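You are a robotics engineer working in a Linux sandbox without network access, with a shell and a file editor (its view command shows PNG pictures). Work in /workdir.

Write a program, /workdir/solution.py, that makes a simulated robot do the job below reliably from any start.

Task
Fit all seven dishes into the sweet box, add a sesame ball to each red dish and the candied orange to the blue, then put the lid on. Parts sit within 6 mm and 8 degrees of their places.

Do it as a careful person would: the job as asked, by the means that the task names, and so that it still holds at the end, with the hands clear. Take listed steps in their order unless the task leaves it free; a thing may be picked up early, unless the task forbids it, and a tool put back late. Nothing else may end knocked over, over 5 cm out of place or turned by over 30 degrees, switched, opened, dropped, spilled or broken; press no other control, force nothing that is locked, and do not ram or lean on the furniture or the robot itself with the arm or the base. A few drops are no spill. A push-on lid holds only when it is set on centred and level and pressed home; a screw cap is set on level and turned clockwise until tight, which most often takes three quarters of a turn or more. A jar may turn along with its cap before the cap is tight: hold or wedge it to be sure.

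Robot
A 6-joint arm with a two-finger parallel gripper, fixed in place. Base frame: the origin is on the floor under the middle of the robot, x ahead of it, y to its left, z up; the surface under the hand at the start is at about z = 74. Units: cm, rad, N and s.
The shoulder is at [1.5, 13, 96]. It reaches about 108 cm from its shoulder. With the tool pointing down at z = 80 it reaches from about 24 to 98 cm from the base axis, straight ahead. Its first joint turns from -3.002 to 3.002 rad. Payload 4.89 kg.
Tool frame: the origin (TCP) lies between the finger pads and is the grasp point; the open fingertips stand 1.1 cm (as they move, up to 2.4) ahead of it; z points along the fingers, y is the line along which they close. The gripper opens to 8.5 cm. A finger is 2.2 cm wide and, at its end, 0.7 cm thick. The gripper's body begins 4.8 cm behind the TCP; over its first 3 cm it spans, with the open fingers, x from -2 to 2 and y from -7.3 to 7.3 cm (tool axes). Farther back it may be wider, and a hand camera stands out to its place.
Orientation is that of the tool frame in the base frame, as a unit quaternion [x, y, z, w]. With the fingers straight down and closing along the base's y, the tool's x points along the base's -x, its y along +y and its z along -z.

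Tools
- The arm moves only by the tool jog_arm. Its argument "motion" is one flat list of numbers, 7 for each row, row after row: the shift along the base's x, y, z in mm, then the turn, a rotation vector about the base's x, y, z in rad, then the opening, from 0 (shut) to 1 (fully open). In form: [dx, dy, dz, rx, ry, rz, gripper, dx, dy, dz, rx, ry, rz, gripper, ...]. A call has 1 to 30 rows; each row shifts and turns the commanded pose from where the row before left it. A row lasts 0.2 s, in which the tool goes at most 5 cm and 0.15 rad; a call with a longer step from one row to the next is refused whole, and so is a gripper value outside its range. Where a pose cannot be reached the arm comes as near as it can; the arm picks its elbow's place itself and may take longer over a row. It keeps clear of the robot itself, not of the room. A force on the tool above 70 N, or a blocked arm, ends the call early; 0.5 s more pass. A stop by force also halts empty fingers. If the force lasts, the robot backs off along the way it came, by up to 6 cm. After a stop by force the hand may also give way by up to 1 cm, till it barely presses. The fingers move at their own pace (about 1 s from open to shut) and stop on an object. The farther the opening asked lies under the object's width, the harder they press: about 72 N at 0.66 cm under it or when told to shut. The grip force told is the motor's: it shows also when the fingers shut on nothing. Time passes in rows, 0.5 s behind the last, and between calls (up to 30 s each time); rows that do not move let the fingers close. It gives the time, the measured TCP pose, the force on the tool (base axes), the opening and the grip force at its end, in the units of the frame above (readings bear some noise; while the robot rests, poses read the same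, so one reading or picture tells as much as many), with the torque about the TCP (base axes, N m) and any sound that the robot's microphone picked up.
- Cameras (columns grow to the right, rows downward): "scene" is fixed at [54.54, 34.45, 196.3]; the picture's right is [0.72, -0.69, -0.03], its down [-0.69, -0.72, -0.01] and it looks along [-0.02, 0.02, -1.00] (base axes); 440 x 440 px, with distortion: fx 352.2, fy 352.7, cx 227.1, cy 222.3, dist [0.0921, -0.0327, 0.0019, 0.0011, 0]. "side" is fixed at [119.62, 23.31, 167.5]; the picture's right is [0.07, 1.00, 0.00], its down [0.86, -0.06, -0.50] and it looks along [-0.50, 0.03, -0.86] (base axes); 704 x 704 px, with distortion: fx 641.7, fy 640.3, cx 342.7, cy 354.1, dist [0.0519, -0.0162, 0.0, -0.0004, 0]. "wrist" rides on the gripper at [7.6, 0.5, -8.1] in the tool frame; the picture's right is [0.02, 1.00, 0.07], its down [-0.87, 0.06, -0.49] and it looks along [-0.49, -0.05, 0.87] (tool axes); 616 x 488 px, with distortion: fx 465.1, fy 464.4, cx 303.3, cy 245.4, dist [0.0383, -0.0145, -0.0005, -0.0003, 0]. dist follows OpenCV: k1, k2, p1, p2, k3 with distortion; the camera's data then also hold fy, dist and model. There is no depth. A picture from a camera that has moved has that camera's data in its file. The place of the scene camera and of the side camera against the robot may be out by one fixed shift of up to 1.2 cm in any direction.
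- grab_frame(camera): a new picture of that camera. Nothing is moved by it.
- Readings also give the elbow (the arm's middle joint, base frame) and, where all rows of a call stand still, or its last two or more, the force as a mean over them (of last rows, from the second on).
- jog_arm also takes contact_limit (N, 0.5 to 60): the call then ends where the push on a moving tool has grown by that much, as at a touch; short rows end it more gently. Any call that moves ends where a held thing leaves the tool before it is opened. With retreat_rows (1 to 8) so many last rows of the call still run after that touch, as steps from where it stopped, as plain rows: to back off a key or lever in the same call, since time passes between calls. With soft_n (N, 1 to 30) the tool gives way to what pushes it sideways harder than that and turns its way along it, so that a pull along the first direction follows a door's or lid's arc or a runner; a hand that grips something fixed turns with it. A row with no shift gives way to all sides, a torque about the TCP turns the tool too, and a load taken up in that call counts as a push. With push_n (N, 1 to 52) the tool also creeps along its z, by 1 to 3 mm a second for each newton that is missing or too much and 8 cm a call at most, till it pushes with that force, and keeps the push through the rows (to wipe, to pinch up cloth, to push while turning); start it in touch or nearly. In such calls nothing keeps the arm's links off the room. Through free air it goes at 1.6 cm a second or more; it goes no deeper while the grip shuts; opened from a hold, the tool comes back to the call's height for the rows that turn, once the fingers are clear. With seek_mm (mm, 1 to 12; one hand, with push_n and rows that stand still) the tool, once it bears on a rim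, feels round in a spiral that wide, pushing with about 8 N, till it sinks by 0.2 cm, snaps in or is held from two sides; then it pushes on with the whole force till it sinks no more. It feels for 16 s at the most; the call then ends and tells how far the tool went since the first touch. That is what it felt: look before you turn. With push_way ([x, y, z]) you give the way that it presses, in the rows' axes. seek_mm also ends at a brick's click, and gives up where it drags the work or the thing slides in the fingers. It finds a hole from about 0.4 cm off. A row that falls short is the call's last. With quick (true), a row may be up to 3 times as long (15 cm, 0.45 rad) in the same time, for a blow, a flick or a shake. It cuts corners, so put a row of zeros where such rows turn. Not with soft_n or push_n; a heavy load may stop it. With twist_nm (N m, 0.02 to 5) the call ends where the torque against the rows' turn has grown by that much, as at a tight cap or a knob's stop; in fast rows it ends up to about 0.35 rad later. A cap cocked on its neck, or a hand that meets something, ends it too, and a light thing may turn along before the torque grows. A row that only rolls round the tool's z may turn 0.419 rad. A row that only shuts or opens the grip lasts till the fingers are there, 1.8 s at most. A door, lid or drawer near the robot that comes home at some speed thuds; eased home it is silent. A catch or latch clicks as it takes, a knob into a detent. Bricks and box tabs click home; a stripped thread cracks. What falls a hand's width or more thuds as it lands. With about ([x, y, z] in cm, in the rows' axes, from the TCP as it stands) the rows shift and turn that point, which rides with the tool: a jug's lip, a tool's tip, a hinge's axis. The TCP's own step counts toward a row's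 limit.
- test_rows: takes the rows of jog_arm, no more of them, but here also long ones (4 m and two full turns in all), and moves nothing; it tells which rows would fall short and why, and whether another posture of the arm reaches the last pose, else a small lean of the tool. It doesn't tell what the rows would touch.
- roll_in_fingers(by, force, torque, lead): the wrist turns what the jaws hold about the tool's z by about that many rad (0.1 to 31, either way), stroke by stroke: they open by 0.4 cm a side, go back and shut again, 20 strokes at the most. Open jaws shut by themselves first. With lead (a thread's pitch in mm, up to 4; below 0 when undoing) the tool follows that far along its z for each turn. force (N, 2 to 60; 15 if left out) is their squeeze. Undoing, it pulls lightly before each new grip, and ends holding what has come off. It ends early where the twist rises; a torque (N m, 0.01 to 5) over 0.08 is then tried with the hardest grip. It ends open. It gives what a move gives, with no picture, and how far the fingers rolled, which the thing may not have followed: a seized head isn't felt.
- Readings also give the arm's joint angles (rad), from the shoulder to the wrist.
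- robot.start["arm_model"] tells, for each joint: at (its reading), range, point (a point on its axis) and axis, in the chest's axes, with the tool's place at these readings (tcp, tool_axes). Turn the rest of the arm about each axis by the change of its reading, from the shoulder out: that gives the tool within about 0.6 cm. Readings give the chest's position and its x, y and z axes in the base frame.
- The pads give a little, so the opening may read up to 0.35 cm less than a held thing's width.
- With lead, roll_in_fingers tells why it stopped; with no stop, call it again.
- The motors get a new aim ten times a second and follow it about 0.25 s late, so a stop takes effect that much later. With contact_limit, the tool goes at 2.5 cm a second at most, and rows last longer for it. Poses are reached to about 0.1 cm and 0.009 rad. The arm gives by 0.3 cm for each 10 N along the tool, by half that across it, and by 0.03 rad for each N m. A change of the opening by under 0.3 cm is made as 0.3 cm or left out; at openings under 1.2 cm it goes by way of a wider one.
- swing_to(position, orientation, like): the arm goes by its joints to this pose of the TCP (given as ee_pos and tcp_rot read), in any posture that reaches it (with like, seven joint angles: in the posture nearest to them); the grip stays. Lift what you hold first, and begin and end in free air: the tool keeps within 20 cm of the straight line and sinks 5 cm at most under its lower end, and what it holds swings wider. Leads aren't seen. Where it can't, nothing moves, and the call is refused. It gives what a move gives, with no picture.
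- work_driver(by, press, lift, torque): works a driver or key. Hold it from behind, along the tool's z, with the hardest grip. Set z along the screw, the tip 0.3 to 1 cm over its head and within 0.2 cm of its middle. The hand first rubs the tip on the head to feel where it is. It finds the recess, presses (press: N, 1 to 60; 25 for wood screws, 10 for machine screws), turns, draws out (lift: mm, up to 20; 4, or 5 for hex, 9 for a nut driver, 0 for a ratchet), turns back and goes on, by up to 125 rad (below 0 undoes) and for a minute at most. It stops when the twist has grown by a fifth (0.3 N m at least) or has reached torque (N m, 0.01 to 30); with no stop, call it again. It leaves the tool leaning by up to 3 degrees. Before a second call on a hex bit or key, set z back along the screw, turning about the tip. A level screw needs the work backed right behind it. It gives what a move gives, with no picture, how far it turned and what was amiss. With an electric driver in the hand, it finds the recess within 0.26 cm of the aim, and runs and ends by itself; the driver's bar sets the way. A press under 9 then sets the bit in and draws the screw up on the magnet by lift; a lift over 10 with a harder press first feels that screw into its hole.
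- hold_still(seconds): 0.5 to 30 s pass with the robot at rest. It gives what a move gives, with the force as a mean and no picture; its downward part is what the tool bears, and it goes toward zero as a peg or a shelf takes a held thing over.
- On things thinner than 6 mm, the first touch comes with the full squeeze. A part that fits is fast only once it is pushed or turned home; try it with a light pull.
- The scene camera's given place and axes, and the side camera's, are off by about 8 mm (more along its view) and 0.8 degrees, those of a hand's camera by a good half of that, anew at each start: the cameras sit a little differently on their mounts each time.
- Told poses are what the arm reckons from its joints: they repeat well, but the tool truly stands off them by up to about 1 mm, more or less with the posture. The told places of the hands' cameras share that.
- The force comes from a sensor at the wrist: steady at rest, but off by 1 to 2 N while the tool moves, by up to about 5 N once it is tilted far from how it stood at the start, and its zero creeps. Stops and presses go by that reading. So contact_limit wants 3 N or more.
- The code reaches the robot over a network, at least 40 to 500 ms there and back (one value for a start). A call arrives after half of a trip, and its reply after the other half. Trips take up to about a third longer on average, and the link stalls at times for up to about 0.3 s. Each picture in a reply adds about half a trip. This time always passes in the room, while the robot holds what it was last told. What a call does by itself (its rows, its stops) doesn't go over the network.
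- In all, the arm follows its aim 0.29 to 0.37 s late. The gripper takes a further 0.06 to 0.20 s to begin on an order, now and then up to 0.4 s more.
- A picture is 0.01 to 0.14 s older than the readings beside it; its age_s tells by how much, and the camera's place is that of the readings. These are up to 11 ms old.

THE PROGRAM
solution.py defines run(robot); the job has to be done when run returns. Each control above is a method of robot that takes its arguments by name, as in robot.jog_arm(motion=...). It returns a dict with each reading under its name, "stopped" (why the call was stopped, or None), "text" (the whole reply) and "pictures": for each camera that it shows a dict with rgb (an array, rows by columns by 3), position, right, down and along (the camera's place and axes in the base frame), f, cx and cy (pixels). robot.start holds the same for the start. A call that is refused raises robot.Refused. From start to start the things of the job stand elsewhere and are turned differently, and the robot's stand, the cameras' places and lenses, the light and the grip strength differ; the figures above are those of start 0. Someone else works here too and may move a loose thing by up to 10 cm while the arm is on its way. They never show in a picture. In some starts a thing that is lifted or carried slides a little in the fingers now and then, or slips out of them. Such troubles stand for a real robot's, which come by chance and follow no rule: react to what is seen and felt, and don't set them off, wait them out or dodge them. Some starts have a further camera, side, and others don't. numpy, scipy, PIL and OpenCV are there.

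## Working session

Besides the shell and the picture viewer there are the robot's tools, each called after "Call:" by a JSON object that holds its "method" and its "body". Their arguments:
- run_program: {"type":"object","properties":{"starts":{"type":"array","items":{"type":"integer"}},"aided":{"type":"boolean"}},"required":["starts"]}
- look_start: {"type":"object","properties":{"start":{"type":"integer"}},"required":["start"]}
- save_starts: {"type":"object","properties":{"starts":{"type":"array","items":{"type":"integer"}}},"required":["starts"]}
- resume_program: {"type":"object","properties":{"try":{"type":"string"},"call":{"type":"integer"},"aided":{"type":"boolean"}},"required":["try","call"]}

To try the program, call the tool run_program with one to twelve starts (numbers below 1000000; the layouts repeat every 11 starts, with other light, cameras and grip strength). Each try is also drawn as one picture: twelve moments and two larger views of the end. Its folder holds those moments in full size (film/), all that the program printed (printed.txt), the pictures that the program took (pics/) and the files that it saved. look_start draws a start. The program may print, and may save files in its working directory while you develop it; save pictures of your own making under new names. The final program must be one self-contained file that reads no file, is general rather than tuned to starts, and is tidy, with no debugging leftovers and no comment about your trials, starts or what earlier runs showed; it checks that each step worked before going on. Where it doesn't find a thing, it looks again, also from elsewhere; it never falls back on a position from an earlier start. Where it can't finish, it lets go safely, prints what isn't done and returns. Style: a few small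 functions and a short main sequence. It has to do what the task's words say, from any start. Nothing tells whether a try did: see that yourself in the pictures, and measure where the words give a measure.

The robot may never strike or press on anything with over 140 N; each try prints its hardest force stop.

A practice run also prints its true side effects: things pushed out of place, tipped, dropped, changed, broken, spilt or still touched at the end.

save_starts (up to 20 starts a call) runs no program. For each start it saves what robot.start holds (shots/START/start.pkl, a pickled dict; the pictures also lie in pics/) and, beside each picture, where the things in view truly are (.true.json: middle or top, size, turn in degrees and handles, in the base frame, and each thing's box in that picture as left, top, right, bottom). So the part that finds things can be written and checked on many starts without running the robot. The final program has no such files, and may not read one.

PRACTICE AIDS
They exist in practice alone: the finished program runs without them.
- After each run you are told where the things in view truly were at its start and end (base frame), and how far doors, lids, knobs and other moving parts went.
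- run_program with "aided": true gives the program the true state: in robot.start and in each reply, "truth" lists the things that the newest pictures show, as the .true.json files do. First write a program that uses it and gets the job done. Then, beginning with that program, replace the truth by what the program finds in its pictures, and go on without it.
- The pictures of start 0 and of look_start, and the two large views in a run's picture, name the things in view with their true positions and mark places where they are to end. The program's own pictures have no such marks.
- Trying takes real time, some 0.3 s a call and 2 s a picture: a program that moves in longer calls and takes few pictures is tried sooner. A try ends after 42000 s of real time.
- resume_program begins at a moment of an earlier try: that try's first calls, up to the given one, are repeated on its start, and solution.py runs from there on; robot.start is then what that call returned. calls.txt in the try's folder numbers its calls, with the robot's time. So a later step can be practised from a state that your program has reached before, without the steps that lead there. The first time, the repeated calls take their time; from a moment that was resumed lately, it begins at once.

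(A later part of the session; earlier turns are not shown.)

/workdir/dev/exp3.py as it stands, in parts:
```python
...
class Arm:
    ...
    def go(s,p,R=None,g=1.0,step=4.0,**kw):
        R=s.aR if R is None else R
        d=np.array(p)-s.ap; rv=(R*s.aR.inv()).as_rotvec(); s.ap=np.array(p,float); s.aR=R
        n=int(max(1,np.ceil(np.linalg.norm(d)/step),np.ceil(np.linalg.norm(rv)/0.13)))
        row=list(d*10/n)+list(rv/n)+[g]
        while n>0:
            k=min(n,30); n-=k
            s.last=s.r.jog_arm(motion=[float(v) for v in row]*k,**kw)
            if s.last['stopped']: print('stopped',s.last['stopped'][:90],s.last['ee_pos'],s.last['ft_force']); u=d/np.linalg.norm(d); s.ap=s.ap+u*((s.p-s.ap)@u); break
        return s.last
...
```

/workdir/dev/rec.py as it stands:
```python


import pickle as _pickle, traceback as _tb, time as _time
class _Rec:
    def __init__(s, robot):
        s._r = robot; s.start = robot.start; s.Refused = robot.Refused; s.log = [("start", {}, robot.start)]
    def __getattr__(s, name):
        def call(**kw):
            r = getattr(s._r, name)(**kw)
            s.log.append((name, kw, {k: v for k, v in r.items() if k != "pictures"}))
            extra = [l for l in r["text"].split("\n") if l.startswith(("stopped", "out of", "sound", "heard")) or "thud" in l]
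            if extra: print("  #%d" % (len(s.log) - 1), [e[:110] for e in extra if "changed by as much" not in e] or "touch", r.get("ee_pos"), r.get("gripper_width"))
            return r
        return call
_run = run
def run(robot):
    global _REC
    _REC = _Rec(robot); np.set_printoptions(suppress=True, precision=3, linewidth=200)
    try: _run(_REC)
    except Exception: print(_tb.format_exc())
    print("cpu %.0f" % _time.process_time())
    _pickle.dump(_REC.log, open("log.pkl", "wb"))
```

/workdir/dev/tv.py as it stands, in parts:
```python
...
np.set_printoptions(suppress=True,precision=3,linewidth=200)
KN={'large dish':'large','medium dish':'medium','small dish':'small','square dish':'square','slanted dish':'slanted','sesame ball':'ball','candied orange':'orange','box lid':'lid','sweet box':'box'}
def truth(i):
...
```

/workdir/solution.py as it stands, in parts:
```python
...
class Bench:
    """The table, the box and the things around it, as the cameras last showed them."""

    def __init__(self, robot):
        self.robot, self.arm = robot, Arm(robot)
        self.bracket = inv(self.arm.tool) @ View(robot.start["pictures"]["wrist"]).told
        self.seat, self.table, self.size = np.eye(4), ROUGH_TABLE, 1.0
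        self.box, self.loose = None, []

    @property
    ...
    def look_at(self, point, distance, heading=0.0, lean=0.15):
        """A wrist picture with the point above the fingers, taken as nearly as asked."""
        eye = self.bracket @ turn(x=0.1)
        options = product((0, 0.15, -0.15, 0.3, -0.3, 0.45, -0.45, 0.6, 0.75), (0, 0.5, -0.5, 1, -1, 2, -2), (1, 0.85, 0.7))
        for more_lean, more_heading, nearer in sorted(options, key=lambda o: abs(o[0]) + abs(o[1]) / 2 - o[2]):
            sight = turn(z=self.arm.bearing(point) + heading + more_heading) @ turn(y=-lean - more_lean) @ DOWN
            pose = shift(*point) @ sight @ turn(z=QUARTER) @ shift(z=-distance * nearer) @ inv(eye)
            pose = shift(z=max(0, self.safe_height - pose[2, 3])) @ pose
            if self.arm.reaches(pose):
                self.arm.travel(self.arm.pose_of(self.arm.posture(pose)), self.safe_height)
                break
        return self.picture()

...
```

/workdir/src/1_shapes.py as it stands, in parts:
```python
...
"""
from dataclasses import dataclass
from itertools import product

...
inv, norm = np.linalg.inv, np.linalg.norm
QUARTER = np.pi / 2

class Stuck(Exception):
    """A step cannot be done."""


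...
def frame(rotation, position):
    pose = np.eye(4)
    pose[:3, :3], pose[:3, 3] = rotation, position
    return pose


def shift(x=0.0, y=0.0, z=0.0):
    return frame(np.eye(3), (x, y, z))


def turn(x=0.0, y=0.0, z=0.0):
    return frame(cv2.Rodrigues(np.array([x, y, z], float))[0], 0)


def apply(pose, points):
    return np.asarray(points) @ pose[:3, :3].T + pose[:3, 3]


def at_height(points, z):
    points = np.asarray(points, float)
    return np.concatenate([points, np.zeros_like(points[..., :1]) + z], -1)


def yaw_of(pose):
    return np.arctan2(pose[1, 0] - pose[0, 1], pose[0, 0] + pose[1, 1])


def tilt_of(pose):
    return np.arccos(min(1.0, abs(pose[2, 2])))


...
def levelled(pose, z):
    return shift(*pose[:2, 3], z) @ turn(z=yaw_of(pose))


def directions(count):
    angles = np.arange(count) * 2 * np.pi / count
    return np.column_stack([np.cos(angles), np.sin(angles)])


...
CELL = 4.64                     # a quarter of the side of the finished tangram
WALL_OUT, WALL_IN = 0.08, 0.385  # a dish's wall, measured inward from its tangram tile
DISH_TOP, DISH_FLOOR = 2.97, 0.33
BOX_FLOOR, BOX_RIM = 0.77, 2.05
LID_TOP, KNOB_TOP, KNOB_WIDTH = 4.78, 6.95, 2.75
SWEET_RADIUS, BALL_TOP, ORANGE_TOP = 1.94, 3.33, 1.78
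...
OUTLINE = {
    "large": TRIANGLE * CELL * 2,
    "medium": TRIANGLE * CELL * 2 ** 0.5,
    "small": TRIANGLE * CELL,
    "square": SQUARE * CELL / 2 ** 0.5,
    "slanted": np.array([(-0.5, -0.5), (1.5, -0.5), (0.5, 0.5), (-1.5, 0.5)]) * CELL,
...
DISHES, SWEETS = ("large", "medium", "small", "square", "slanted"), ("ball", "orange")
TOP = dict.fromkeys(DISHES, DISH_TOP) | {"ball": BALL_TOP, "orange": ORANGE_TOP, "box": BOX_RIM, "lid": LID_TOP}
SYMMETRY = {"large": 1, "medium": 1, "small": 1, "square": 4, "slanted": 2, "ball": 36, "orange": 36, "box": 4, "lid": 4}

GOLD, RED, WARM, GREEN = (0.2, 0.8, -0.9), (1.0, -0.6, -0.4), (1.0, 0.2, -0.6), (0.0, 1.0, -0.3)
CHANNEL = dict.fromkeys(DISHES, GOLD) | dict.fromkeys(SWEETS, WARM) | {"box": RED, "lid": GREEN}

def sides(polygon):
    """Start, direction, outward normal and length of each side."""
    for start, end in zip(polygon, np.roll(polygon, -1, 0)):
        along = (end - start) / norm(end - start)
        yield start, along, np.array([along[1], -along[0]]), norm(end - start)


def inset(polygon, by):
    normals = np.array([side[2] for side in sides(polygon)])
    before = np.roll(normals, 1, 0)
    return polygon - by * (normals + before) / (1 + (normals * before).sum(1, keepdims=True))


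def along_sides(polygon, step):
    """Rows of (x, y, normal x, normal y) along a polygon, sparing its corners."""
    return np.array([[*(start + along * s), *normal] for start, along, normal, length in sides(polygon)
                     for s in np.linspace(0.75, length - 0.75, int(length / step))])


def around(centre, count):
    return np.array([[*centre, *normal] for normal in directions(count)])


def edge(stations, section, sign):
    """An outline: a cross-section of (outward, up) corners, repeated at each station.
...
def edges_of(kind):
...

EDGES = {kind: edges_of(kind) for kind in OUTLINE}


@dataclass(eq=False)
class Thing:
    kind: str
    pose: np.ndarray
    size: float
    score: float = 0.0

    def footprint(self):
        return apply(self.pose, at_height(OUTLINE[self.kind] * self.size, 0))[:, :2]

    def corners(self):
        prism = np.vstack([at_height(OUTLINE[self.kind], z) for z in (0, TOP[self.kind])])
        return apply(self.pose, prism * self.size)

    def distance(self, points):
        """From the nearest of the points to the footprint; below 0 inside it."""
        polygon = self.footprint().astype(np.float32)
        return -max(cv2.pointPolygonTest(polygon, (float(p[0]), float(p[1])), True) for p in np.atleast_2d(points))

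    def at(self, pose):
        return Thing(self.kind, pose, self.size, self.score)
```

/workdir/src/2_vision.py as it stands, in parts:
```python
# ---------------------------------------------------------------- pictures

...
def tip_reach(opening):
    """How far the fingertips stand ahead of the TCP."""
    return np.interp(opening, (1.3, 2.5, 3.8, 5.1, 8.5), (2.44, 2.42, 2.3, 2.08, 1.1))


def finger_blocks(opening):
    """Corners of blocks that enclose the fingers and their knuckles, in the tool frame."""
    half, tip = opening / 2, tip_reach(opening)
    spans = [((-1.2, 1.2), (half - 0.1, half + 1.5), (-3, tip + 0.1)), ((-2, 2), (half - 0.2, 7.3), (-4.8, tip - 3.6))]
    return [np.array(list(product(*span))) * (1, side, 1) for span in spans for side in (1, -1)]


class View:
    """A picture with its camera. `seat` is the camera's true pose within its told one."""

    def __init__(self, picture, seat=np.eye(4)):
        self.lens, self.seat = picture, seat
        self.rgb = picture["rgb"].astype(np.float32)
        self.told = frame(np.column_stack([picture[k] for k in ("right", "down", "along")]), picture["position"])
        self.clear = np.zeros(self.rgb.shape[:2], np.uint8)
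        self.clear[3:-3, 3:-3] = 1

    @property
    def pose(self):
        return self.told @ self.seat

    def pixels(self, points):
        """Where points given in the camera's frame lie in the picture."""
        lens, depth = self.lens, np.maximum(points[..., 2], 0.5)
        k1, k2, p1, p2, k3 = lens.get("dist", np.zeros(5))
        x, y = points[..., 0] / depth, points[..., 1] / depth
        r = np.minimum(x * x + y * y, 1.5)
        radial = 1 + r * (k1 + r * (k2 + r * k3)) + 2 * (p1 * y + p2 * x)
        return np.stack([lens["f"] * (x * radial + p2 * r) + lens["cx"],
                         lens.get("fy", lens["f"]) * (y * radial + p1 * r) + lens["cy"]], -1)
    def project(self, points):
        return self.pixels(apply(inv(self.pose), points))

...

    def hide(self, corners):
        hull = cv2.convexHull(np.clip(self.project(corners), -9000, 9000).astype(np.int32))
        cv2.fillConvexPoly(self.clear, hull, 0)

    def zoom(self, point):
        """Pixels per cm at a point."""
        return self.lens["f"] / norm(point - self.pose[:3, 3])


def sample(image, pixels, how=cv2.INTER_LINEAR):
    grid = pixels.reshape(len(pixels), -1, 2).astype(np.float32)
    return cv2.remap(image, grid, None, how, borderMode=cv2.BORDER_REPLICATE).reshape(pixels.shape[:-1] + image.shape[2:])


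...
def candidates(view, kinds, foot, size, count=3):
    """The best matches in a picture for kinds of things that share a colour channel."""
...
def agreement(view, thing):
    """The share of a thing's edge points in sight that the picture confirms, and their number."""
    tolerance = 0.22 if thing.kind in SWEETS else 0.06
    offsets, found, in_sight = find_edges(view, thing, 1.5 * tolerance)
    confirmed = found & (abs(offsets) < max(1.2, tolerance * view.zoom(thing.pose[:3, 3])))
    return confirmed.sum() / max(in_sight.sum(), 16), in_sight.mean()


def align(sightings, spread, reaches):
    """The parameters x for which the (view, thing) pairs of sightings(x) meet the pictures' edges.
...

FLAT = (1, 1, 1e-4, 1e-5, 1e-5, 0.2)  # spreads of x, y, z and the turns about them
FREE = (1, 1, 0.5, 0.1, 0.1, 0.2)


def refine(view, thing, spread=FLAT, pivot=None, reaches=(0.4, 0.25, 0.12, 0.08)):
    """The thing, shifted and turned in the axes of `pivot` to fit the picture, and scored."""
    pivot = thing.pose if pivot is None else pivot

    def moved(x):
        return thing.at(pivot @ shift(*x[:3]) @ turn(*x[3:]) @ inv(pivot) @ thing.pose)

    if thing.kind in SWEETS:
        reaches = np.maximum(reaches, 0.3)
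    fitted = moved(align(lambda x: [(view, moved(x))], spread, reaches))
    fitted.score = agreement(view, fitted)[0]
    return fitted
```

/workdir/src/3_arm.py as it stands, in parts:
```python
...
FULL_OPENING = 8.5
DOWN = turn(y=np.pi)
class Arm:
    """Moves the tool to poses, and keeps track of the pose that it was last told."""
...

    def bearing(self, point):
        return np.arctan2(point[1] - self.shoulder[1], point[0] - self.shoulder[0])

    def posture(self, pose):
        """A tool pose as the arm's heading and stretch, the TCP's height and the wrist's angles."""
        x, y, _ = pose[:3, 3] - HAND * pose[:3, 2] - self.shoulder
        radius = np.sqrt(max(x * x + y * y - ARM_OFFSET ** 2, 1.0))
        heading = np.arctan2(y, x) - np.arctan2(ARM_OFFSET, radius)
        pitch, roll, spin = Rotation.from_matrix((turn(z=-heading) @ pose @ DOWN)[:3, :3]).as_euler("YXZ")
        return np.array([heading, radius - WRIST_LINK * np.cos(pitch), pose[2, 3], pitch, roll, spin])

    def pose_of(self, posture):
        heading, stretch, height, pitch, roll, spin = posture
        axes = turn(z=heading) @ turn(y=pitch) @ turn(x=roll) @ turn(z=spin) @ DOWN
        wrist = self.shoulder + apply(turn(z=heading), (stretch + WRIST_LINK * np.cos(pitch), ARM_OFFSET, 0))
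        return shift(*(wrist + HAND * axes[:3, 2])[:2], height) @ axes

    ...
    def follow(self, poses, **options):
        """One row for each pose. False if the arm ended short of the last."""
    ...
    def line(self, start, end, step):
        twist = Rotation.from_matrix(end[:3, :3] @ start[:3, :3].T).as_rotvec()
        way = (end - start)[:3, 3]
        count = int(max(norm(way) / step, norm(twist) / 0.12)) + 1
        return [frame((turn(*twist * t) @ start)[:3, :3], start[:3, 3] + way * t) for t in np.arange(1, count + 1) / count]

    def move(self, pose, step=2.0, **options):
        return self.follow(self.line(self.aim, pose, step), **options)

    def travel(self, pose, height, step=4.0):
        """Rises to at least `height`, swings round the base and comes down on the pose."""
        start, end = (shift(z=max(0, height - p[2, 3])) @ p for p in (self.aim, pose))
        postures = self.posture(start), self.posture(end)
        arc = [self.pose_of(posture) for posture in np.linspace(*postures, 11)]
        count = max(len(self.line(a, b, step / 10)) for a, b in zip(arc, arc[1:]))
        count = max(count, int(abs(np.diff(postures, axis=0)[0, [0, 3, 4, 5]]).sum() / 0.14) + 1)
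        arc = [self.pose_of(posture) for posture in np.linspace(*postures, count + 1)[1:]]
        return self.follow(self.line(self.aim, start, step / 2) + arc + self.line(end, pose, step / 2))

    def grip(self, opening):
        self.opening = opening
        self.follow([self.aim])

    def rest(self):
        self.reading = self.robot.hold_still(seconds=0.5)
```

```bash
cd /workdir/src; python3 - <<'E'
s=open('1_shapes.py').read()
s=s.replace('''class Stuck(Exception):
    """A step cannot be done."""
''','''class Mishap(Exception):
    """A step went wrong, and may be tried again."""


class Stuck(Exception):
    """The job cannot go on."""
''')
s=s.replace("from dataclasses import dataclass\nfrom itertools import product","from copy import copy\nfrom dataclasses import dataclass\nfrom itertools import chain, product")
s=s.replace("return np.arccos(min(1.0, abs(pose[2, 2])))","return np.arctan2(norm(pose[:2, 2]), pose[2, 2])")
s=s.replace('"ball": 36, "orange": 36,','"ball": 16, "orange": 16,')
s=s.replace('''
GOLD, RED''','''WALL = dict.fromkeys(DISHES, WALL_IN) | {"box": 1.58}  # the other things are solid

GOLD, RED''')
a=s.index("EDGES = {kind")
s=s[:a]+'''EDGES = {kind: edges_of(kind) for kind in OUTLINE}
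FACES = {kind: np.array([[*normal, normal @ start] for start, _, normal, _ in sides(OUTLINE[kind])]) for kind in OUTLINE}


@dataclass(eq=False)
class Thing:
    kind: str
    pose: np.ndarray
    size: float
    score: float = 0.0

    @property
    def middle(self):
        return apply(self.pose, (0, 0, TOP[self.kind] / 2 * self.size))

    def at(self, pose):
        return Thing(self.kind, pose, self.size)

    def corners(self):
        prism = np.vstack([at_height(OUTLINE[self.kind], z) for z in (0, TOP[self.kind])])
        return apply(self.pose, prism * self.size)

    def foot(self):
        """Points round its bottom edge."""
        return apply(self.pose, at_height(along_sides(OUTLINE[self.kind], 0.9)[:, :2] * self.size, 0))

    def outside(self, points):
        """How far each point lies outside its outline; below 0 inside."""
        faces = FACES[self.kind]
        return (apply(inv(self.pose), points)[..., :2] @ faces[:, :2].T - faces[:, 2] * self.size).max(-1)

    def gap(self, points):
        """How near the points come to its walls."""
        outside, above = self.outside(points), apply(inv(self.pose), points)[:, 2] - TOP[self.kind] * self.size
        return np.max([outside, above, -outside - WALL.get(self.kind, np.inf) * self.size], axis=0).min()
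'''
open('1_shapes.py','w').write(s+"\n\n")

s=open('2_vision.py').read()
s=s.replace('''    def hide(self, corners):
        hull = cv2.convexHull(np.clip(self.project(corners), -9000, 9000).astype(np.int32))
        cv2.fillConvexPoly(self.clear, hull, 0)
''','''    def without(self, solids):
        """The view, less what the solids cover; each is given by its corners."""
        view = copy(self)
        view.clear = self.clear.copy()
        for corners in solids:
            hull = cv2.convexHull(np.clip(self.project(corners), -9000, 9000).astype(np.int32))
            cv2.fillConvexPoly(view.clear, hull, 0)
        return view
''')
a=s.index("FLAT = (")
s=s[:a]+'''FLAT = (1, 1, 1e-4, 1e-5, 1e-5, 0.2)  # spreads of x, y, z and the turns about them
FREE = (1, 1, 0.5, 0.1, 0.1, 0.2)
NEAR = (0.4, 0.25, 0.12, 0.08)        # how far edges are looked for, round by round
FAR = (1.2, 0.8, 0.6) + NEAR


def correction(sightings, pivot, spread, reaches):
    """The one motion, in the axes of `pivot`, that fits the (view, thing) pairs to the pictures."""
    def motion(x):
        return pivot @ shift(*x[:3]) @ turn(*x[3:]) @ inv(pivot)

    return motion(align(lambda x: [(view, thing.at(motion(x) @ thing.pose)) for view, thing in sightings], spread, reaches))


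def speckled(view, sweet):
    """Whether a sweet shows sesame seeds."""
    grid = np.stack(np.meshgrid(*[np.linspace(-1.1, 1.1, 33)] * 2), -1)
    patch = sample(view.rgb, view.project(sweet.middle) + grid * view.zoom(sweet.middle), cv2.INTER_CUBIC)[..., 1:].sum(2)
    return np.std(cv2.GaussianBlur(patch, None, 1) - cv2.GaussianBlur(patch, None, 3)) > 0.03 * patch.mean()


def refine(views, guess, spread=FLAT, reaches=NEAR, pivot=None):
    """The guess, shifted and turned to fit the pictures, and scored."""
    if guess.kind in SWEETS:
        spread, reaches = (*spread[:3], 1e-5, 1e-5, 1e-5), np.maximum(reaches, 0.3)
    pivot = guess.pose if pivot is None else pivot
    thing = guess.at(correction([(view, guess) for view in views], pivot, spread, reaches) @ guess.pose)
    thing.score = min(agreement(view, thing)[0] for view in views)
    return thing


def confirm(views, guess, spread=FLAT, reaches=NEAR):
    """The fitted guess if the pictures show it beyond doubt, else None."""
    thing = refine(views, guess, spread, reaches)
    in_sight = min(agreement(view, thing)[1] for view in views)
    if thing.score < 0.84 or in_sight < (0.35 if thing.kind in ("box", "lid") else 0.75):
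        return None
    return None if thing.kind in SWEETS and speckled(views[0], thing) != (thing.kind == "ball") else thing


def calibrate(groups, reaches):
    """Fits the camera's seat, the table's height and the size of things to (thing, views) groups."""
    seat = groups[0][1][0].seat

    def sightings(x):
        pairs = []
        for (thing, views), own in zip(groups, x[8:].reshape(-1, 3)):
            fitted = Thing(thing.kind, thing.pose @ shift(*own[:2], x[6]) @ turn(z=own[2]), thing.size + x[7])
            for view in views:
                view.seat = seat @ shift(*x[:3]) @ turn(*x[3:6])
                pairs.append((view, fitted))
        return pairs

    return sightings(align(sightings, [0.3] * 3 + [0.006] * 3 + [1, 0.03] + [1, 1, 0.1] * len(groups), reaches))


'''
open('2_vision.py','w').write(s)

s=open('3_arm.py').read()
a=s.index("    def travel"); b=s.index("    def grip")
s=s[:a]+'''    def arc(self, start, end, count):
        """Poses round the base from start to end. The tool's lean spins with it, so a load stays level."""
        postures = np.linspace(self.posture(start), self.posture(end), count + 1)
        spins = np.exp(1j * postures[:, 5])
        leans = (postures[:, 4] + 1j * postures[:, 3]) / spins
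        leans = np.linspace(leans[0], leans[-1], count + 1) * spins
        postures[:, 3], postures[:, 4] = leans.imag, leans.real
        return [self.pose_of(posture) for posture in postures]

    def travel(self, pose, height, step=4.0):
        """Rises to at least `height`, swings round the base and comes down on the pose."""
        start, end = (shift(z=max(0, height - p[2, 3])) @ p for p in (self.aim, pose))
        rough = self.arc(start, end, 10)
        length = 10 * max(max(norm((b - a)[:3, 3]), 23 * norm((b - a)[:3, :3])) for a, b in zip(rough, rough[1:]))
        arc = self.arc(start, end, int(length / step) + 1)[1:]
        return self.follow(self.line(self.aim, start, step / 2) + arc + self.line(end, pose, step / 2))

'''+s[b:]
s=s.replace('''    def bearing(self''','''    @property
    def squeeze(self):
        return self.reading["gripper_force"]

    def bearing(self''')
open('3_arm.py','w').write(s)
E
cat > 4_bench.py <<'E'
# ---------------------------------------------------------------- what is where

@dataclass(frozen=True)
class Place:
    """Where a part belongs in the box; x and y are in cells."""
    name: str
    kind: str
    x: float
    y: float
    yaw: float
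    z: float = BOX_FLOOR


INRADIUS = 2 ** 0.5 - 1
TANGRAM = [  # in an order that leaves each dish a free wall to be held by
    Place("first red dish", "large", 0, 2 - 2 * INRADIUS, np.pi),
    Place("second red dish", "large", 2 - 2 * INRADIUS, 0, QUARTER),
    Place("inner small dish", "small", 0, INRADIUS - 1, 0),
    Place("blue dish", "square", -1, 0, QUARTER / 2),
    Place("slanted dish", "slanted", 0.5, -1.5, 0),
    Place("outer small dish", "small", INRADIUS - 2, 1, -QUARTER),
    Place("medium dish", "medium", -1 - INRADIUS, -1 - INRADIUS, 1.5 * QUARTER),
]
DISH_OF = {
    Place("first sesame ball", "ball", 0, 1.25, 0, BOX_FLOOR + DISH_FLOOR): TANGRAM[0],
    Place("second sesame ball", "ball", 1.25, 0, 0, BOX_FLOOR + DISH_FLOOR): TANGRAM[1],
    Place("candied orange", "orange", -1, 0, 0, BOX_FLOOR + DISH_FLOOR): TANGRAM[3],
}
CONTENTS, LID = TANGRAM + list(DISH_OF), Place("lid", "lid", 0, 0, 0)

ROUGH_TABLE = 74.0
SURVEY = [(52, 0.3), (52, 0.9), (88, 0.84), (88, 0.42), (88, 0), (88, -0.42), (88, -0.84), (52, -0.9), (52, -0.3)]
ORBIT = [(-2.6, 0.55, 1), (-1.3, 0.1, 1), (0, 0.6, 1), (1.2, 0.55, 1.2), (2.4, 0.1, 1)]
CLOSE_UP = {"lid": 36, "box": 36, "large": 30, "medium": 26, "slanted": 26, "square": 24, "small": 24, "ball": 24, "orange": 24}


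class Bench:
    """The table, the box and the things around it, as the cameras last showed them."""

    def __init__(self, robot):
        self.robot, self.arm = robot, Arm(robot)
        self.bracket = inv(self.arm.tool) @ self.grab("wrist").told
        self.seat, self.box = np.eye(4), Thing("box", shift(60, 0, ROUGH_TABLE), 1.05)
        self.loose, self.packed, self.ground = [], {}, []

    @property
    def table(self):
        return self.box.pose[2, 3]

    @property
    def size(self):
        return self.box.size

    @property
    def skyline(self):
        """The height of the tallest thing."""
        return self.table + (BOX_FLOOR + KNOB_TOP) * self.size

    def goal(self, place):
        position = np.array([place.x * CELL, place.y * CELL, place.z]) * self.size
        return Thing(place.kind, self.box.pose @ shift(*position) @ turn(z=place.yaw), self.size)

    def others(self, thing):
        return [other for other in (self.box, *self.loose, *self.packed.values()) if other is not thing]

    def grab(self, camera, seat=np.eye(4)):
        return View(self.robot.grab_frame(camera=camera)["pictures"][camera], seat)

    def picture(self):
        self.arm.rest()
        return self.grab("wrist", self.seat).without(apply(self.arm.tool, finger_blocks(self.arm.width)))

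    def look_at(self, point, distance, heading=0.0, lean=0.15):
        """A wrist picture with the point above the fingers, taken as nearly as asked."""
        eye, height = self.bracket @ turn(x=0.1), self.skyline + 5
        options = product((0, 0.15, -0.15, 0.3, -0.3, 0.45, -0.45, 0.6, 0.75), (0, 0.5, -0.5, 1, -1, 2, -2), (1, 0.85, 0.7))
        for more_lean, more_heading, nearer in sorted(options, key=lambda o: abs(o[0]) + abs(o[1]) / 2 - o[2]):
            sight = turn(z=self.arm.bearing(point) + heading + more_heading) @ turn(y=-lean - more_lean) @ DOWN
            pose = shift(*point) @ sight @ turn(z=QUARTER) @ shift(z=-distance * nearer) @ inv(eye)
            pose = shift(z=max(0, height - pose[2, 3])) @ pose
            if self.arm.reaches(pose):
                self.arm.travel(self.arm.pose_of(self.arm.posture(pose)), height)
                break
        return self.picture()

    def look_around(self, thing):
        return [self.look_at(thing.middle, CLOSE_UP[thing.kind] * far, heading, lean) for heading, lean, far in ORBIT]

    def overview(self, heading=0.0):
        """Wrist pictures that cover the table to both sides of the box."""
        for radius, angle in SURVEY:
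            point = apply(shift(*self.arm.shoulder[:2]) @ turn(z=self.arm.bearing(self.box.middle) + angle), (radius, 0, self.table))
            yield self.look_at(point, 46, heading)

    def search(self, kind):
        """Wrist pictures of where the scene camera suspects a thing, then of the whole table from two sides."""
        scene = self.grab("scene")
        hints = [hint for q in np.arange(0.88, 1.15, 0.03) for hint in candidates(scene, [kind], self.table, self.size * q, 1)]
        yield self.look_at(max(hints, key=lambda hint: hint.score).middle, 44)
        yield from chain(self.overview(), self.overview(2.2))

    def find_box(self):
        """Finds the box and measures by it the table's height, the size of things and the camera's seat."""
        for view in self.search("box"):
            guesses = [candidates(view, ["box"], self.table, self.size * q, 1)[0] for q in np.arange(0.86, 1.17, 0.02)]
            guess = max(guesses, key=lambda guess: guess.score)
            if guess.score > 0.35:
                views = [view] + self.look_around(guess)
                if self.adopt(calibrate([(guess, views)], (2,) + FAR)):
                    return views
        raise Stuck("the box is nowhere to be seen")

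    def adopt(self, sightings):
        """Takes over a calibration if it fits its pictures."""
        fits = np.mean([agreement(*pair)[0] for pair in sightings]) > 0.8
        if fits:
            self.seat, self.box = sightings[0][0].seat, sightings[0][1]
        return fits

    def take_stock(self):
        box_views = self.find_box()
        for view in chain(box_views[:1], self.overview()):
            self.notice(view)
        gauges = [thing for thing in self.loose if thing.kind in ("large", "medium", "square", "slanted")]
        if gauges:
            dish = min(gauges, key=lambda thing: abs(norm(thing.middle[:2]) - 66))
            self.adopt(calibrate([(self.box, box_views), (dish, self.look_around(dish))], NEAR))

    def notice(self, view):
        """Brings the list of the things on the table up to date with a picture."""
        guesses = [guess for kinds in (["lid"], DISHES, SWEETS) for guess in candidates(view, kinds, self.table, self.size, 5)]
        seen = []
        for guess in sorted(guesses, key=lambda guess: list(CLOSE_UP).index(guess.kind)):
            if guess.score > 0.45 and all(other.outside(guess.middle) > 0.5 for other in [self.box] + seen):
                seen += filter(None, [confirm([view], guess)])
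        unseen = [old for old in self.loose
                  if agreement(view, old)[1] < 0.95 and all(new.outside(old.middle) > 0.5 for new in seen)]
        self.loose = seen + unseen
        self.ground += [point for thing in [self.box] + seen for point in thing.foot()[:, :2]]

    def examine(self, kind, point):
        """The loose thing of a kind near a point, however it lies, measured from two sides; or None."""
        views = [self.look_at(point, CLOSE_UP[kind], heading, 0.3) for heading in (-1.0, 1.0)]
        for view in views:
            self.notice(view)
        for rise, view in product((0, BOX_FLOOR, 2, 3, 4, 5), views[::-1]):
            guesses = candidates(view, [kind], self.table + rise * self.size, self.size)
            for guess in sorted(guesses, key=lambda guess: norm(guess.middle - point)):
                thing = confirm(views, guess, FREE) or confirm(views, guess, FREE, FAR)
                if thing and not any(other.kind == kind and norm(other.middle - thing.middle) < 1 for other in self.packed.values()):
                    if abs(thing.pose[2, 3] - self.table) < 0.4 and tilt_of(thing.pose) < 0.06:
                        thing = refine(views, thing.at(levelled(thing.pose, self.table)))
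                    self.loose = [thing] + [other for other in self.loose if norm(other.middle - thing.middle) > 1.5]
                    return thing
        self.loose = [other for other in self.loose if other.kind != kind or norm(other.middle - point) > 1]
        return None

    def find(self, kind):
        """A loose thing of a kind. If none is where it was last seen, looks there from higher up, then all over."""
        wider_views = self.search(kind)
        for _ in range(30):
            known = [thing.middle for thing in self.loose if thing.kind == kind]
            if known:
                point = max(known, key=lambda point: (self.box.outside(point) < 0, norm(point[:2])))
                if thing := self.examine(kind, point):
                    return thing
                self.notice(self.look_at(point, 46))
            elif view := next(wider_views, None):
                self.notice(view)
        if thing := self.examine(kind, self.box.middle):
            return thing
        raise Stuck(f"no {kind} part is to be seen")

    def fills(self, thing, place):
        """Whether a thing sits in its place."""
        error = inv(self.goal(place).pose) @ thing.pose
        if place in DISH_OF:
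            return DISH_OF[place] in self.packed and self.packed[DISH_OF[place]].outside(thing.middle) < -1.5
        return norm(error[:2, 3]) < 0.4 and abs(error[2, 3]) < 0.35 and abs(yaw_of(error)) < 0.08 and tilt_of(error) < 0.05

    def inspect(self, places):
        """Looks into the box from two sides and returns those of the places that are not filled."""
        views = [self.look_at(self.box.middle, CLOSE_UP["box"], heading, 0.2) for heading in (1.2, -1.2)]
        self.follow_box(views)
        for place in places:
            self.packed.pop(place, None)
        for place in places:
            guesses, spread = [self.goal(place)], FREE
            if place in DISH_OF:
                guesses, spread = guesses + candidates(views[0], [place.kind], guesses[0].pose[2, 3], self.size), FLAT
            for thing in filter(None, (confirm(views, guess, spread) for guess in guesses)):
                if self.fills(thing, place):
                    self.packed[place] = thing
                    self.loose = [other for other in self.loose if norm(other.middle - thing.middle) > 3]
        return [place for place in places if place not in self.packed]

    def follow_box(self, views):
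        """Measures anew where the box stands, in case it was moved."""
        guesses = [self.box] + [guess for view in views for guess in candidates(view, ["box"], self.table, self.size, 1)]
        for guess in guesses:
            quarters = np.rint(yaw_of(inv(guess.pose) @ self.box.pose) / QUARTER)
            motion = guess.pose @ turn(z=quarters * QUARTER) @ inv(self.box.pose)
            contents = [apply(motion, self.goal(place).corners()) for place in TANGRAM]
            box = refine([view.without(contents) for view in views], self.box.at(motion @ self.box.pose))
            if box.score > 0.8:
                self.box = box.at(levelled(box.pose, self.table))
                return


E
cat > 5_handling.py <<'E'
# ---------------------------------------------------------------- choosing a grasp

@dataclass(frozen=True)
class Hold:
    """How a kind of thing is held."""
    height: float   # of the pinched spot above its foot
    width: float    # between the pads
    bite: float     # how far the fingertips reach past that spot
    before: float   # room between the pads on the way to it
    after: float    # and on letting go


HOLD = dict.fromkeys(DISHES, Hold(DISH_TOP - 0.3, WALL_IN - WALL_OUT, 1.0, 1.5, 1.0)) | {
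    "ball": Hold(BALL_TOP / 2, 2 * SWEET_RADIUS, 0.8, 1.4, 0.6),
    "orange": Hold(1.15, 2 * SWEET_RADIUS - 0.15, 0.4, 1.5, 0.32),
    "lid": Hold(KNOB_TOP - 0.6, KNOB_WIDTH, 1.0, 2.0, 2.0),
}
TILTS = (0, 0.15, -0.15, 0.3, -0.3, 0.45, -0.45, 0.6, -0.6, 0.72, -0.72)


def grasps(thing):
    """Tool poses in a thing's frame with their costs, cheapest first: across a dish's wall or the middle of the others."""
    hold, size, found = HOLD[thing.kind], thing.size, []
    stations = around((0, 0), 16)[:8]
    if thing.kind in DISHES:
        stations = along_sides(inset(OUTLINE[thing.kind], (WALL_IN + WALL_OUT) / 2), 0.5)
    for (x, y, *normal), side, tilt in product(stations, (1, -1), TILTS):
        lever = abs(((x, y) - OUTLINE[thing.kind].mean(0)) @ (normal[1], -normal[0]))
        axes = turn(z=np.arctan2(normal[1], normal[0]) + side * QUARTER) @ DOWN @ turn(y=tilt)
        depth = hold.bite * (1 - 0.9 * abs(tilt)) * size - tip_reach(hold.width * size)
        if lever < 3:
            found.append((4 * abs(tilt) + 0.3 * lever, shift(x * size, y * size, hold.height * size) @ axes @ shift(z=depth)))
    return sorted(found, key=lambda option: option[0])


def hand_points(opening, camera):
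    """Points on the fingers and on the housings to both sides of the gripper, in the tool frame."""
    half, tip = opening / 2, tip_reach(opening)
    finger = np.array([*product(np.linspace(-1.1, 1.1, 5), half + np.linspace(0, 0.72, 3), tip - np.arange(0, 3, 0.5)),
                       *((x, half + 1.13 + 0.12 * up, tip - up) for x in (-0.65, 0, 0.65) for up in np.arange(0.65, 4, 0.5))])
    housing = camera + np.array(list(product((-2, 2), repeat=3)))
    return np.vstack([finger, finger * (1, -1, 1), housing, housing * (-1, 1, 1)])


def strain(bench, thing, grasp, room, obstacles):
    """How awkward a grasp is where the thing stands; infinite if out of reach or blocked."""
    tool = thing.pose @ grasp
    if not bench.arm.reaches(tool, shift(z=9) @ tool):
        return np.inf
    points = apply(tool, hand_points(HOLD[thing.kind].width * thing.size + room, bench.bracket[:3, 3]))
    gap = min(points[:, 2].min() - bench.table, *(other.gap(points) for other in [thing] + obstacles))
    return np.inf if gap < 0 else 12 * max(0, 0.55 - gap) ** 2 + 0.04 * bench.arm.posture(tool)[5] ** 2


def best_transfer(bench, thing, goal, obstacles):
    """The easiest (cost, grasp, goal) that suits the thing both where it is and at its goal."""
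    hold, best = HOLD[thing.kind], (np.inf, None, None)
    goals = [goal.at(goal.pose @ turn(z=2 * np.pi * k / SYMMETRY[goal.kind])) for k in range(SYMMETRY[goal.kind])]
    for cost, grasp in grasps(thing):
        if cost < best[0] and (cost := cost + strain(bench, thing, grasp, hold.before, obstacles)) < best[0]:
            options = [(cost + strain(bench, end, grasp, hold.after, obstacles), grasp, end) for end in goals]
            best = min([best] + options, key=lambda option: option[0])
    return best


def free_spots(bench, thing):
    """The thing as it could be set down on the roomiest parts of the table within easy reach."""
    table = cv2.convexHull(np.float32(bench.ground))
    points = np.mgrid[-90:90:3.0, -90:90:3.0].reshape(2, -1).T
    points = points[abs(norm(points - bench.arm.shoulder[:2], axis=1) - 64) < 19]
    room = np.min([[cv2.pointPolygonTest(table, tuple(point), True) + 5 for point in points],
                   *(other.outside(at_height(points, bench.table)) for other in bench.others(thing))], axis=0)
    for index, yaw in product(np.argsort(-room)[:4], (0, 0.8, -0.8, 1.6, -1.6, 2.4, -2.4, np.pi)):
        spot = thing.at(shift(*points[index], bench.table) @ turn(z=yaw_of(thing.pose) + yaw))
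        if all(other.gap(spot.foot()) > 1.2 for other in bench.others(thing)):
            yield spot


def plan(bench, thing, place):
    """A grasp and a goal: the place itself or, where no grasp suits both ends, a free spot to grasp it anew."""
    goal, obstacles = bench.goal(place), bench.others(thing)
    best = best_transfer(bench, thing, goal, obstacles)
    if best[0] > 3.5:
        for spot in free_spots(bench, thing):
            detour = best_transfer(bench, thing, spot, obstacles)
            if detour[0] + 1 < best[0] and best_transfer(bench, spot, goal, obstacles)[0] < 2:
                return detour[1:]
    if best[0] == np.inf:
        raise Mishap("there is no way to take hold of it")
    return best[1:]


# ---------------------------------------------------------------- handling

IN_HAND = (0.3, 0.05, 0.2, 0.015, 0.1, 0.01)    # spreads of a held thing's slide, in the tool's axes
ARM_ERROR = (0.05, 0.05, 0.015, 1e-5, 1e-5, 0.002)


class Load:
    """A thing on its way from where it lies to a goal."""

    def __init__(self, bench, thing, grasp, goal):
        self.bench, self.arm, self.hold = bench, bench.arm, HOLD[thing.kind]
        self.thing, self.grasp, self.goal = thing, grasp, goal.pose
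        self.held_width, self.drift = None, np.eye(4)

    @property
    def pose(self):
        return self.arm.tool @ inv(self.grasp)

    def is_held(self):
        if self.held_width is None:
            return False
        return self.arm.squeeze > 0.8 if self.thing.kind in SWEETS else self.arm.width > self.held_width / 2

    def check(self, worked, trouble):
        if not self.is_held():
            raise Mishap("it is not in the fingers")
        if not worked:
            raise Mishap(trouble)

    def pick_up(self):
        arm, thing, width = self.arm, self.thing, self.hold.width * self.thing.size
        arm.opening = width + self.hold.before
        if not arm.travel(shift(z=4) @ thing.pose @ self.grasp, self.bench.skyline + 4):
            raise Mishap("the hand did not get to it")
        seen = refine([self.bench.picture()], thing, (0.1, 0.1, 0.01, 1e-5, 1e-5, 0.005))
        print("    hover %.2f" % seen.score, (seen.pose - thing.pose)[:3, 3])  # DEBUG
        if seen.score < 0.7:
            raise Mishap("it is no longer where it was")
        arm.move(shift(z=3) @ seen.pose @ self.grasp)
        if not arm.move(seen.pose @ self.grasp, 0.5, contact_limit=5):
            raise Mishap("the fingers met something on their way down")
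        self.pinch_gently(width) if thing.kind in SWEETS else arm.grip(0)
        arm.rest()
        self.held_width = arm.width
        print("    grip", arm.width, arm.squeeze, "%.2f" % width)  # DEBUG
        self.check(abs(arm.width - width) < 0.2 + 0.1 * width, "the fingers did not close on it as they should")

    def pinch_gently(self, width):
        """Closes in on soft food by steps finer than the jaws make, by way of a wider opening each time."""
        opening = width + 0.15
        while opening > width - 0.7:
            self.arm.grip(opening)
            self.arm.rest()
            print("      pinch %.2f" % opening, self.arm.width, self.arm.squeeze)  # DEBUG
            if self.arm.squeeze > 2.5:
                return
            opening -= (4.2 - self.arm.squeeze) / 50
            self.arm.grip(opening + 0.45)

    def look(self):
        """Measures how the thing sits in the fingers, and how far the box shows off its reckoned place."""
        view, bench = self.bench.picture(), self.bench
        for reaches, swing in product((NEAR, FAR), (0, 0.2, -0.2)):
            guess = self.arm.tool @ shift(z=1.8) @ turn(y=swing) @ shift(z=-1.8) @ inv(self.grasp)
            held = refine([view], self.thing.at(guess), IN_HAND, reaches, self.arm.tool @ shift(z=1.8))
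            if held.score > 0.8:
                break
        _e = inv(self.arm.tool) @ held.pose @ self.grasp  # DEBUG
        print("    in hand %.2f/%.2f" % agreement(view, held), _e[:3, 3], Rotation.from_matrix(_e[:3, :3]).as_rotvec(), end="")  # DEBUG
        self.check(held.score > 0.8, "it does not show in the fingers")
        self.grasp = inv(held.pose) @ self.arm.tool
        view = view.without([held.corners()])
        dishes = [thing for thing in bench.packed.values() if thing.kind in DISHES]
        sightings = [(view.without(dish.corners() for dish in dishes), bench.box)] + [(view, dish) for dish in dishes]
        self.drift = correction(sightings, self.goal, ARM_ERROR, NEAR[1:])
        shares, in_sight = np.transpose([agreement(view, thing.at(self.drift @ thing.pose)) for view, thing in sightings])
        print(" drift", (self.drift @ self.goal - self.goal)[:3, 3], "%.4f  %.2f/%.2f" % (yaw_of(self.drift), shares @ in_sight / (in_sight.sum() + 1e-9), in_sight.sum()))  # DEBUG
        self.check(shares @ in_sight > 0.6 * in_sight.sum() - 0.05, "the box is no longer as it was")

    def target(self, lift, aside=(0, 0)):
        return shift(*aside, lift) @ self.drift @ self.goal @ self.grasp

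    def carry(self):
        lift = self.bench.skyline + 0.7 - self.goal[2, 3]
        self.check(self.arm.travel(self.target(lift), self.target(lift)[2, 3], 2.5), "the arm was stopped on its way")

    def ease_to(self, lift, aside=(0, 0), limit=5):
        """Moves to a height above the goal. False if it touches something first."""
        arrived = self.arm.move(self.target(lift, aside), 0.4, contact_limit=limit)
        self.check(True, "")
        return arrived

    def touch_down(self, aside=(0, 0), limit=4):
        """Lowers the thing until it bears. True if it got all the way down."""
        if self.ease_to(0.25, aside, limit):
            self.arm.move(self.target(-0.3, aside), 0.08, contact_limit=limit)
        print("    down %.2f" % (self.pose - self.goal)[2, 3], self.arm.reading["ft_force"])  # DEBUG
        return (self.pose - self.goal)[2, 3] < 0.3

    def fit_dish(self):
        """Sinks the dish a little aside of its neighbours, closes up to them above the box's rim and sets it down."""
        size, foot = self.thing.size, self.thing.at(self.goal).foot()
        neighbours = list(self.bench.packed.values())
        aside = max([(0, 0), *(0.6 * directions(16))],
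                    key=lambda way: min((other.outside(foot + (*way, 0)).min() for other in neighbours), default=0))
        self.arm.move(self.target(BALL_TOP * size + 1.2, aside))
        self.check(self.ease_to((BOX_RIM - BOX_FLOOR) * size + 0.6, aside), "something is in its way")
        for _ in range(3):
            self.ease_to((BOX_RIM - BOX_FLOOR) * size + 0.5, limit=8)
            self.look()
            self.ease_to((BOX_RIM - BOX_FLOOR) * size + 0.15, limit=8)
            if self.touch_down():
                return
        raise Mishap("it does not go down into its place")

    def lay_sweet(self):
        self.arm.move(self.target(DISH_TOP * self.thing.size + 0.5))
        self.look()
        self.ease_to(DISH_TOP * self.thing.size, limit=3)
        self.check(self.ease_to(0.15, limit=3) or (self.pose - self.goal)[2, 3] < 0.5, "something is in its way")

    def seat_lid(self):
        """Lowers the lid over the box and presses it home, feeling round if it comes down on the rim."""
        self.arm.move(self.target(LID_TOP * self.thing.size))
        self.look()
        for aside in [(0, 0), *(0.3 * directions(8))]:
            self.ease_to(2 * self.thing.size, aside)
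            if self.touch_down(aside, limit=10):
                return
            self.ease_to(2 * self.thing.size, aside, limit=30)
        raise Mishap("it does not go down over the box")

    def set_down(self):
        self.carry()
        self.look()
        if self.bench.box.outside(self.goal[:3, 3]) > 0:
            self.check(self.stand(), "something is in its way")
        elif self.thing.kind in DISHES:
            self.fit_dish()
        elif self.thing.kind in SWEETS:
            self.lay_sweet()
        else:
            self.seat_lid()

    def stand(self):
        return self.ease_to(0.1, limit=3) if self.thing.kind in SWEETS else self.touch_down()

    def put_back(self):
        """Returns a thing that is still held to the table."""
        if self.is_held() and norm((self.pose - self.thing.pose)[:3, 3]) > 1:
            from_table = abs(self.thing.pose[2, 3] - self.bench.table) < 0.2
            self.goal = (self.thing if from_table else next(free_spots(self.bench, self.thing), self.thing)).pose
            self.drift = np.eye(4)
            with suppress(Mishap):
                self.carry()
                self.stand()

    def let_go(self):
        """Opens just enough, draws the hand straight up and notes where the thing was left."""
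        if self.held_width is not None:
            self.thing.pose = self.pose if self.is_held() else levelled(self.pose, self.bench.table)
            self.arm.grip((self.arm.opening or self.held_width) + self.hold.after)
        self.arm.move(shift(z=2.5) @ self.arm.aim, 0.6)
        self.arm.move(shift(z=max(0, self.bench.skyline + 4 - self.arm.aim[2, 3])) @ self.arm.aim)
        self.arm.opening = FULL_OPENING


E
cat > 6_main.py <<'E'
# ---------------------------------------------------------------- the job

ATTEMPTS = 8


def bring(bench, place):
    """Moves one fitting part to its place, or to a better spot on its way there."""
    thing = bench.find(place.kind)
    load = Load(bench, thing, *plan(bench, thing, place))
    print("#%d" % len(_REC.log), place.name, "at", thing.pose[:3, 3], "tilt %.2f" % tilt_of(load.grasp @ DOWN), "to", load.goal[:3, 3])  # DEBUG
    try:
        load.pick_up()
        load.set_down()
    except (Mishap, bench.robot.Refused):
        load.put_back()
        raise
    finally:
        load.let_go()


def fill(bench, places):
    """Fills the places in their order, looking into the box after each move."""
    attempts, missing = Counter(), places
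    while missing:
        place = missing[0]
        attempts[place] += 1
        if attempts[place] > ATTEMPTS:
            raise Stuck(f"the {place.name} cannot be put in its place")
        try:
            bring(bench, place)
        except (Mishap, bench.robot.Refused) as trouble:
            print(f"{place.name}: {trouble}")
        missing = bench.inspect(places)
        if place in bench.packed: _e = inv(bench.goal(place).pose) @ bench.packed[place].pose; print("    placed", _e[:3, 3], "%.3f %.3f" % (yaw_of(_e), tilt_of(_e)), "box", bench.box.pose[:2, 3], len(missing))  # DEBUG


def run(robot):
    bench = Bench(robot)
    try:
        bench.take_stock()
        print("table %.2f size %.3f" % (bench.table, bench.size), [t.kind for t in bench.loose])  # DEBUG
        fill(bench, CONTENTS)
        fill(bench, [LID])
        print("The box is packed and closed.")
    except (Stuck, robot.Refused) as trouble:
        left = [place.name for place in CONTENTS + [LID] if place not in bench.packed]
        print(f"Stopped, as {trouble}. Not done: {', '.join(left)}.")
E
sed -i 's/^from copy import copy/from collections import Counter\nfrom contextlib import suppress\nfrom copy import copy/' 1_shapes.py
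cat > ../build.sh <<'E'
#!/bin/bash
cd /workdir/src
if [ "$1" = final ]; then cat *.py | grep -v '# DEBUG' > ../solution.py; else cat *.py ../dev/rec.py > ../solution.py; fi
python3 -m py_compile ../solution.py && wc -l ../solution.py
E
chmod +x ../build.sh; ../build.sh
cd ../dev; cat > t7.py <<'E'
from tv import *
class FR:
    def __init__(s,i): s.start=pickle.load(open(f'../shots/{i}/start.pkl','rb'))
    def grab_frame(s,camera): return s.start
for i in range(11):
    T,z,s=truth(i); b=Bench(FR(i)); bx=[t for t in T if t.kind=='box']
    b.box=bx[0] if bx else candidates(b.grab('side'),['box'],z,s,1)[0]
    b.loose=[t for t in T if t.kind!='box']; b.ground=[p for t in T+[b.box] for p in t.foot()[:,:2]]
    out=[]; t0=time.time()
    for p in CONTENTS+[LID]:
        for k in range(3):
            t=max((t for t in b.loose if t.kind==p.kind),key=lambda t:norm(t.middle[:2]))
            c=best_transfer(b,t,b.goal(p),b.others(t))[0]
            try: g,goal=plan(b,t,p)
            except Mishap: out.append('FAIL'+p.kind); break
            st=b.box.outside(goal.middle)>0
            out.append('%s%s %.2f(%.1f)'%('STAGE-' if st else '',p.kind[:3],tilt_of(g@DOWN),c))
            t.pose=goal.pose
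            if not st: break
        b.loose.remove(t); b.packed[p]=b.goal(p)
    print(i,' '.join(out),'%.0fs'%(time.time()-t0))
E
python3 t7.py
```

```text
1075 ../solution.py
0 lar 0.00(1.0) lar 0.00(0.4) sma 0.00(0.3) squ 0.00(0.3) sla 0.00(0.4) sma 0.00(0.4) med 0.00(0.5) bal 0.15(1.0) bal 0.00(0.5) ora 0.00(2.8) lid 0.00(0.0) 5s
1 lar 0.00(0.4) lar 0.00(0.4) sma 0.00(0.4) squ 0.00(0.3) sla 0.00(0.4) sma 0.00(0.5) med 0.00(0.5) bal 0.00(0.4) bal 0.00(0.5) ora 0.00(2.8) lid 0.00(0.0) 5s
2 lar 0.00(0.4) lar 0.00(0.4) sma 0.00(0.3) squ 0.00(0.3) sla 0.00(0.3) sma 0.00(0.4) med 0.00(0.3) bal 0.00(0.4) bal 0.00(0.4) ora 0.00(1.9) lid 0.30(1.2) 4s
3 lar 0.45(2.3) lar 0.00(0.5) sma 0.00(0.3) squ 0.00(0.3) sla 0.00(0.5) sma 0.00(0.4) med 0.45(2.5) bal 0.00(0.4) bal 0.00(0.5) ora 0.00(2.6) lid 0.00(0.0) 4s
4 lar 0.00(0.3) lar 0.00(0.4) sma 0.00(0.4) squ 0.00(0.3) sla 0.00(0.3) sma 0.00(0.5) med 0.00(0.5) bal 0.00(0.4) bal 0.00(0.4) ora 0.00(1.9) lid 0.00(0.0) 4s
5 lar 0.00(0.3) lar 0.00(0.5) sma 0.00(0.3) squ 0.00(0.3) sla 0.00(0.4) sma 0.00(0.6) med 0.00(0.4) bal 0.00(0.4) bal 0.00(0.5) ora 0.00(2.7) lid 0.00(0.0) 5s
6 lar 0.30(1.6) lar 0.00(0.4) sma 0.00(0.3) squ 0.00(0.3) sla 0.00(0.4) sma 0.00(0.4) med 0.00(0.3) bal 0.00(0.4) bal 0.00(0.4) ora 0.00(1.9) lid 0.00(0.0) 4s
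7 lar 0.60(3.1) lar 0.72(3.5) sma 0.00(0.3) squ 0.00(0.3) sla 0.00(0.3) sma 0.00(0.6) med 0.00(0.4) bal 0.00(0.4) bal 0.00(0.5) ora 0.00(1.9) lid 0.00(0.0) 7s
8 lar 0.15(1.3) lar 0.00(0.3) sma 0.00(0.4) squ 0.00(0.3) sla 0.00(0.4) sma 0.00(0.4) med 0.00(0.3) bal 0.00(0.5) bal 0.00(0.4) ora 0.00(1.9) lid 0.15(0.6) 4s
9 lar 0.00(0.4) lar 0.00(0.5) sma 0.00(0.3) squ 0.00(0.3) sla 0.00(0.4) sma 0.00(0.3) med 0.00(0.5) bal 0.00(0.4) bal 0.00(0.5) ora 0.00(2.3) lid 0.00(0.0) 4s
10 lar 0.30(1.5) lar 0.60(2.9) sma 0.00(0.3) squ 0.00(0.3) sla 0.00(0.3) sma 0.00(0.5) med 0.00(0.4) bal 0.15(1.0) bal 0.00(0.4) ora 0.00(1.9) lid 0.00(0.0) 4s
```

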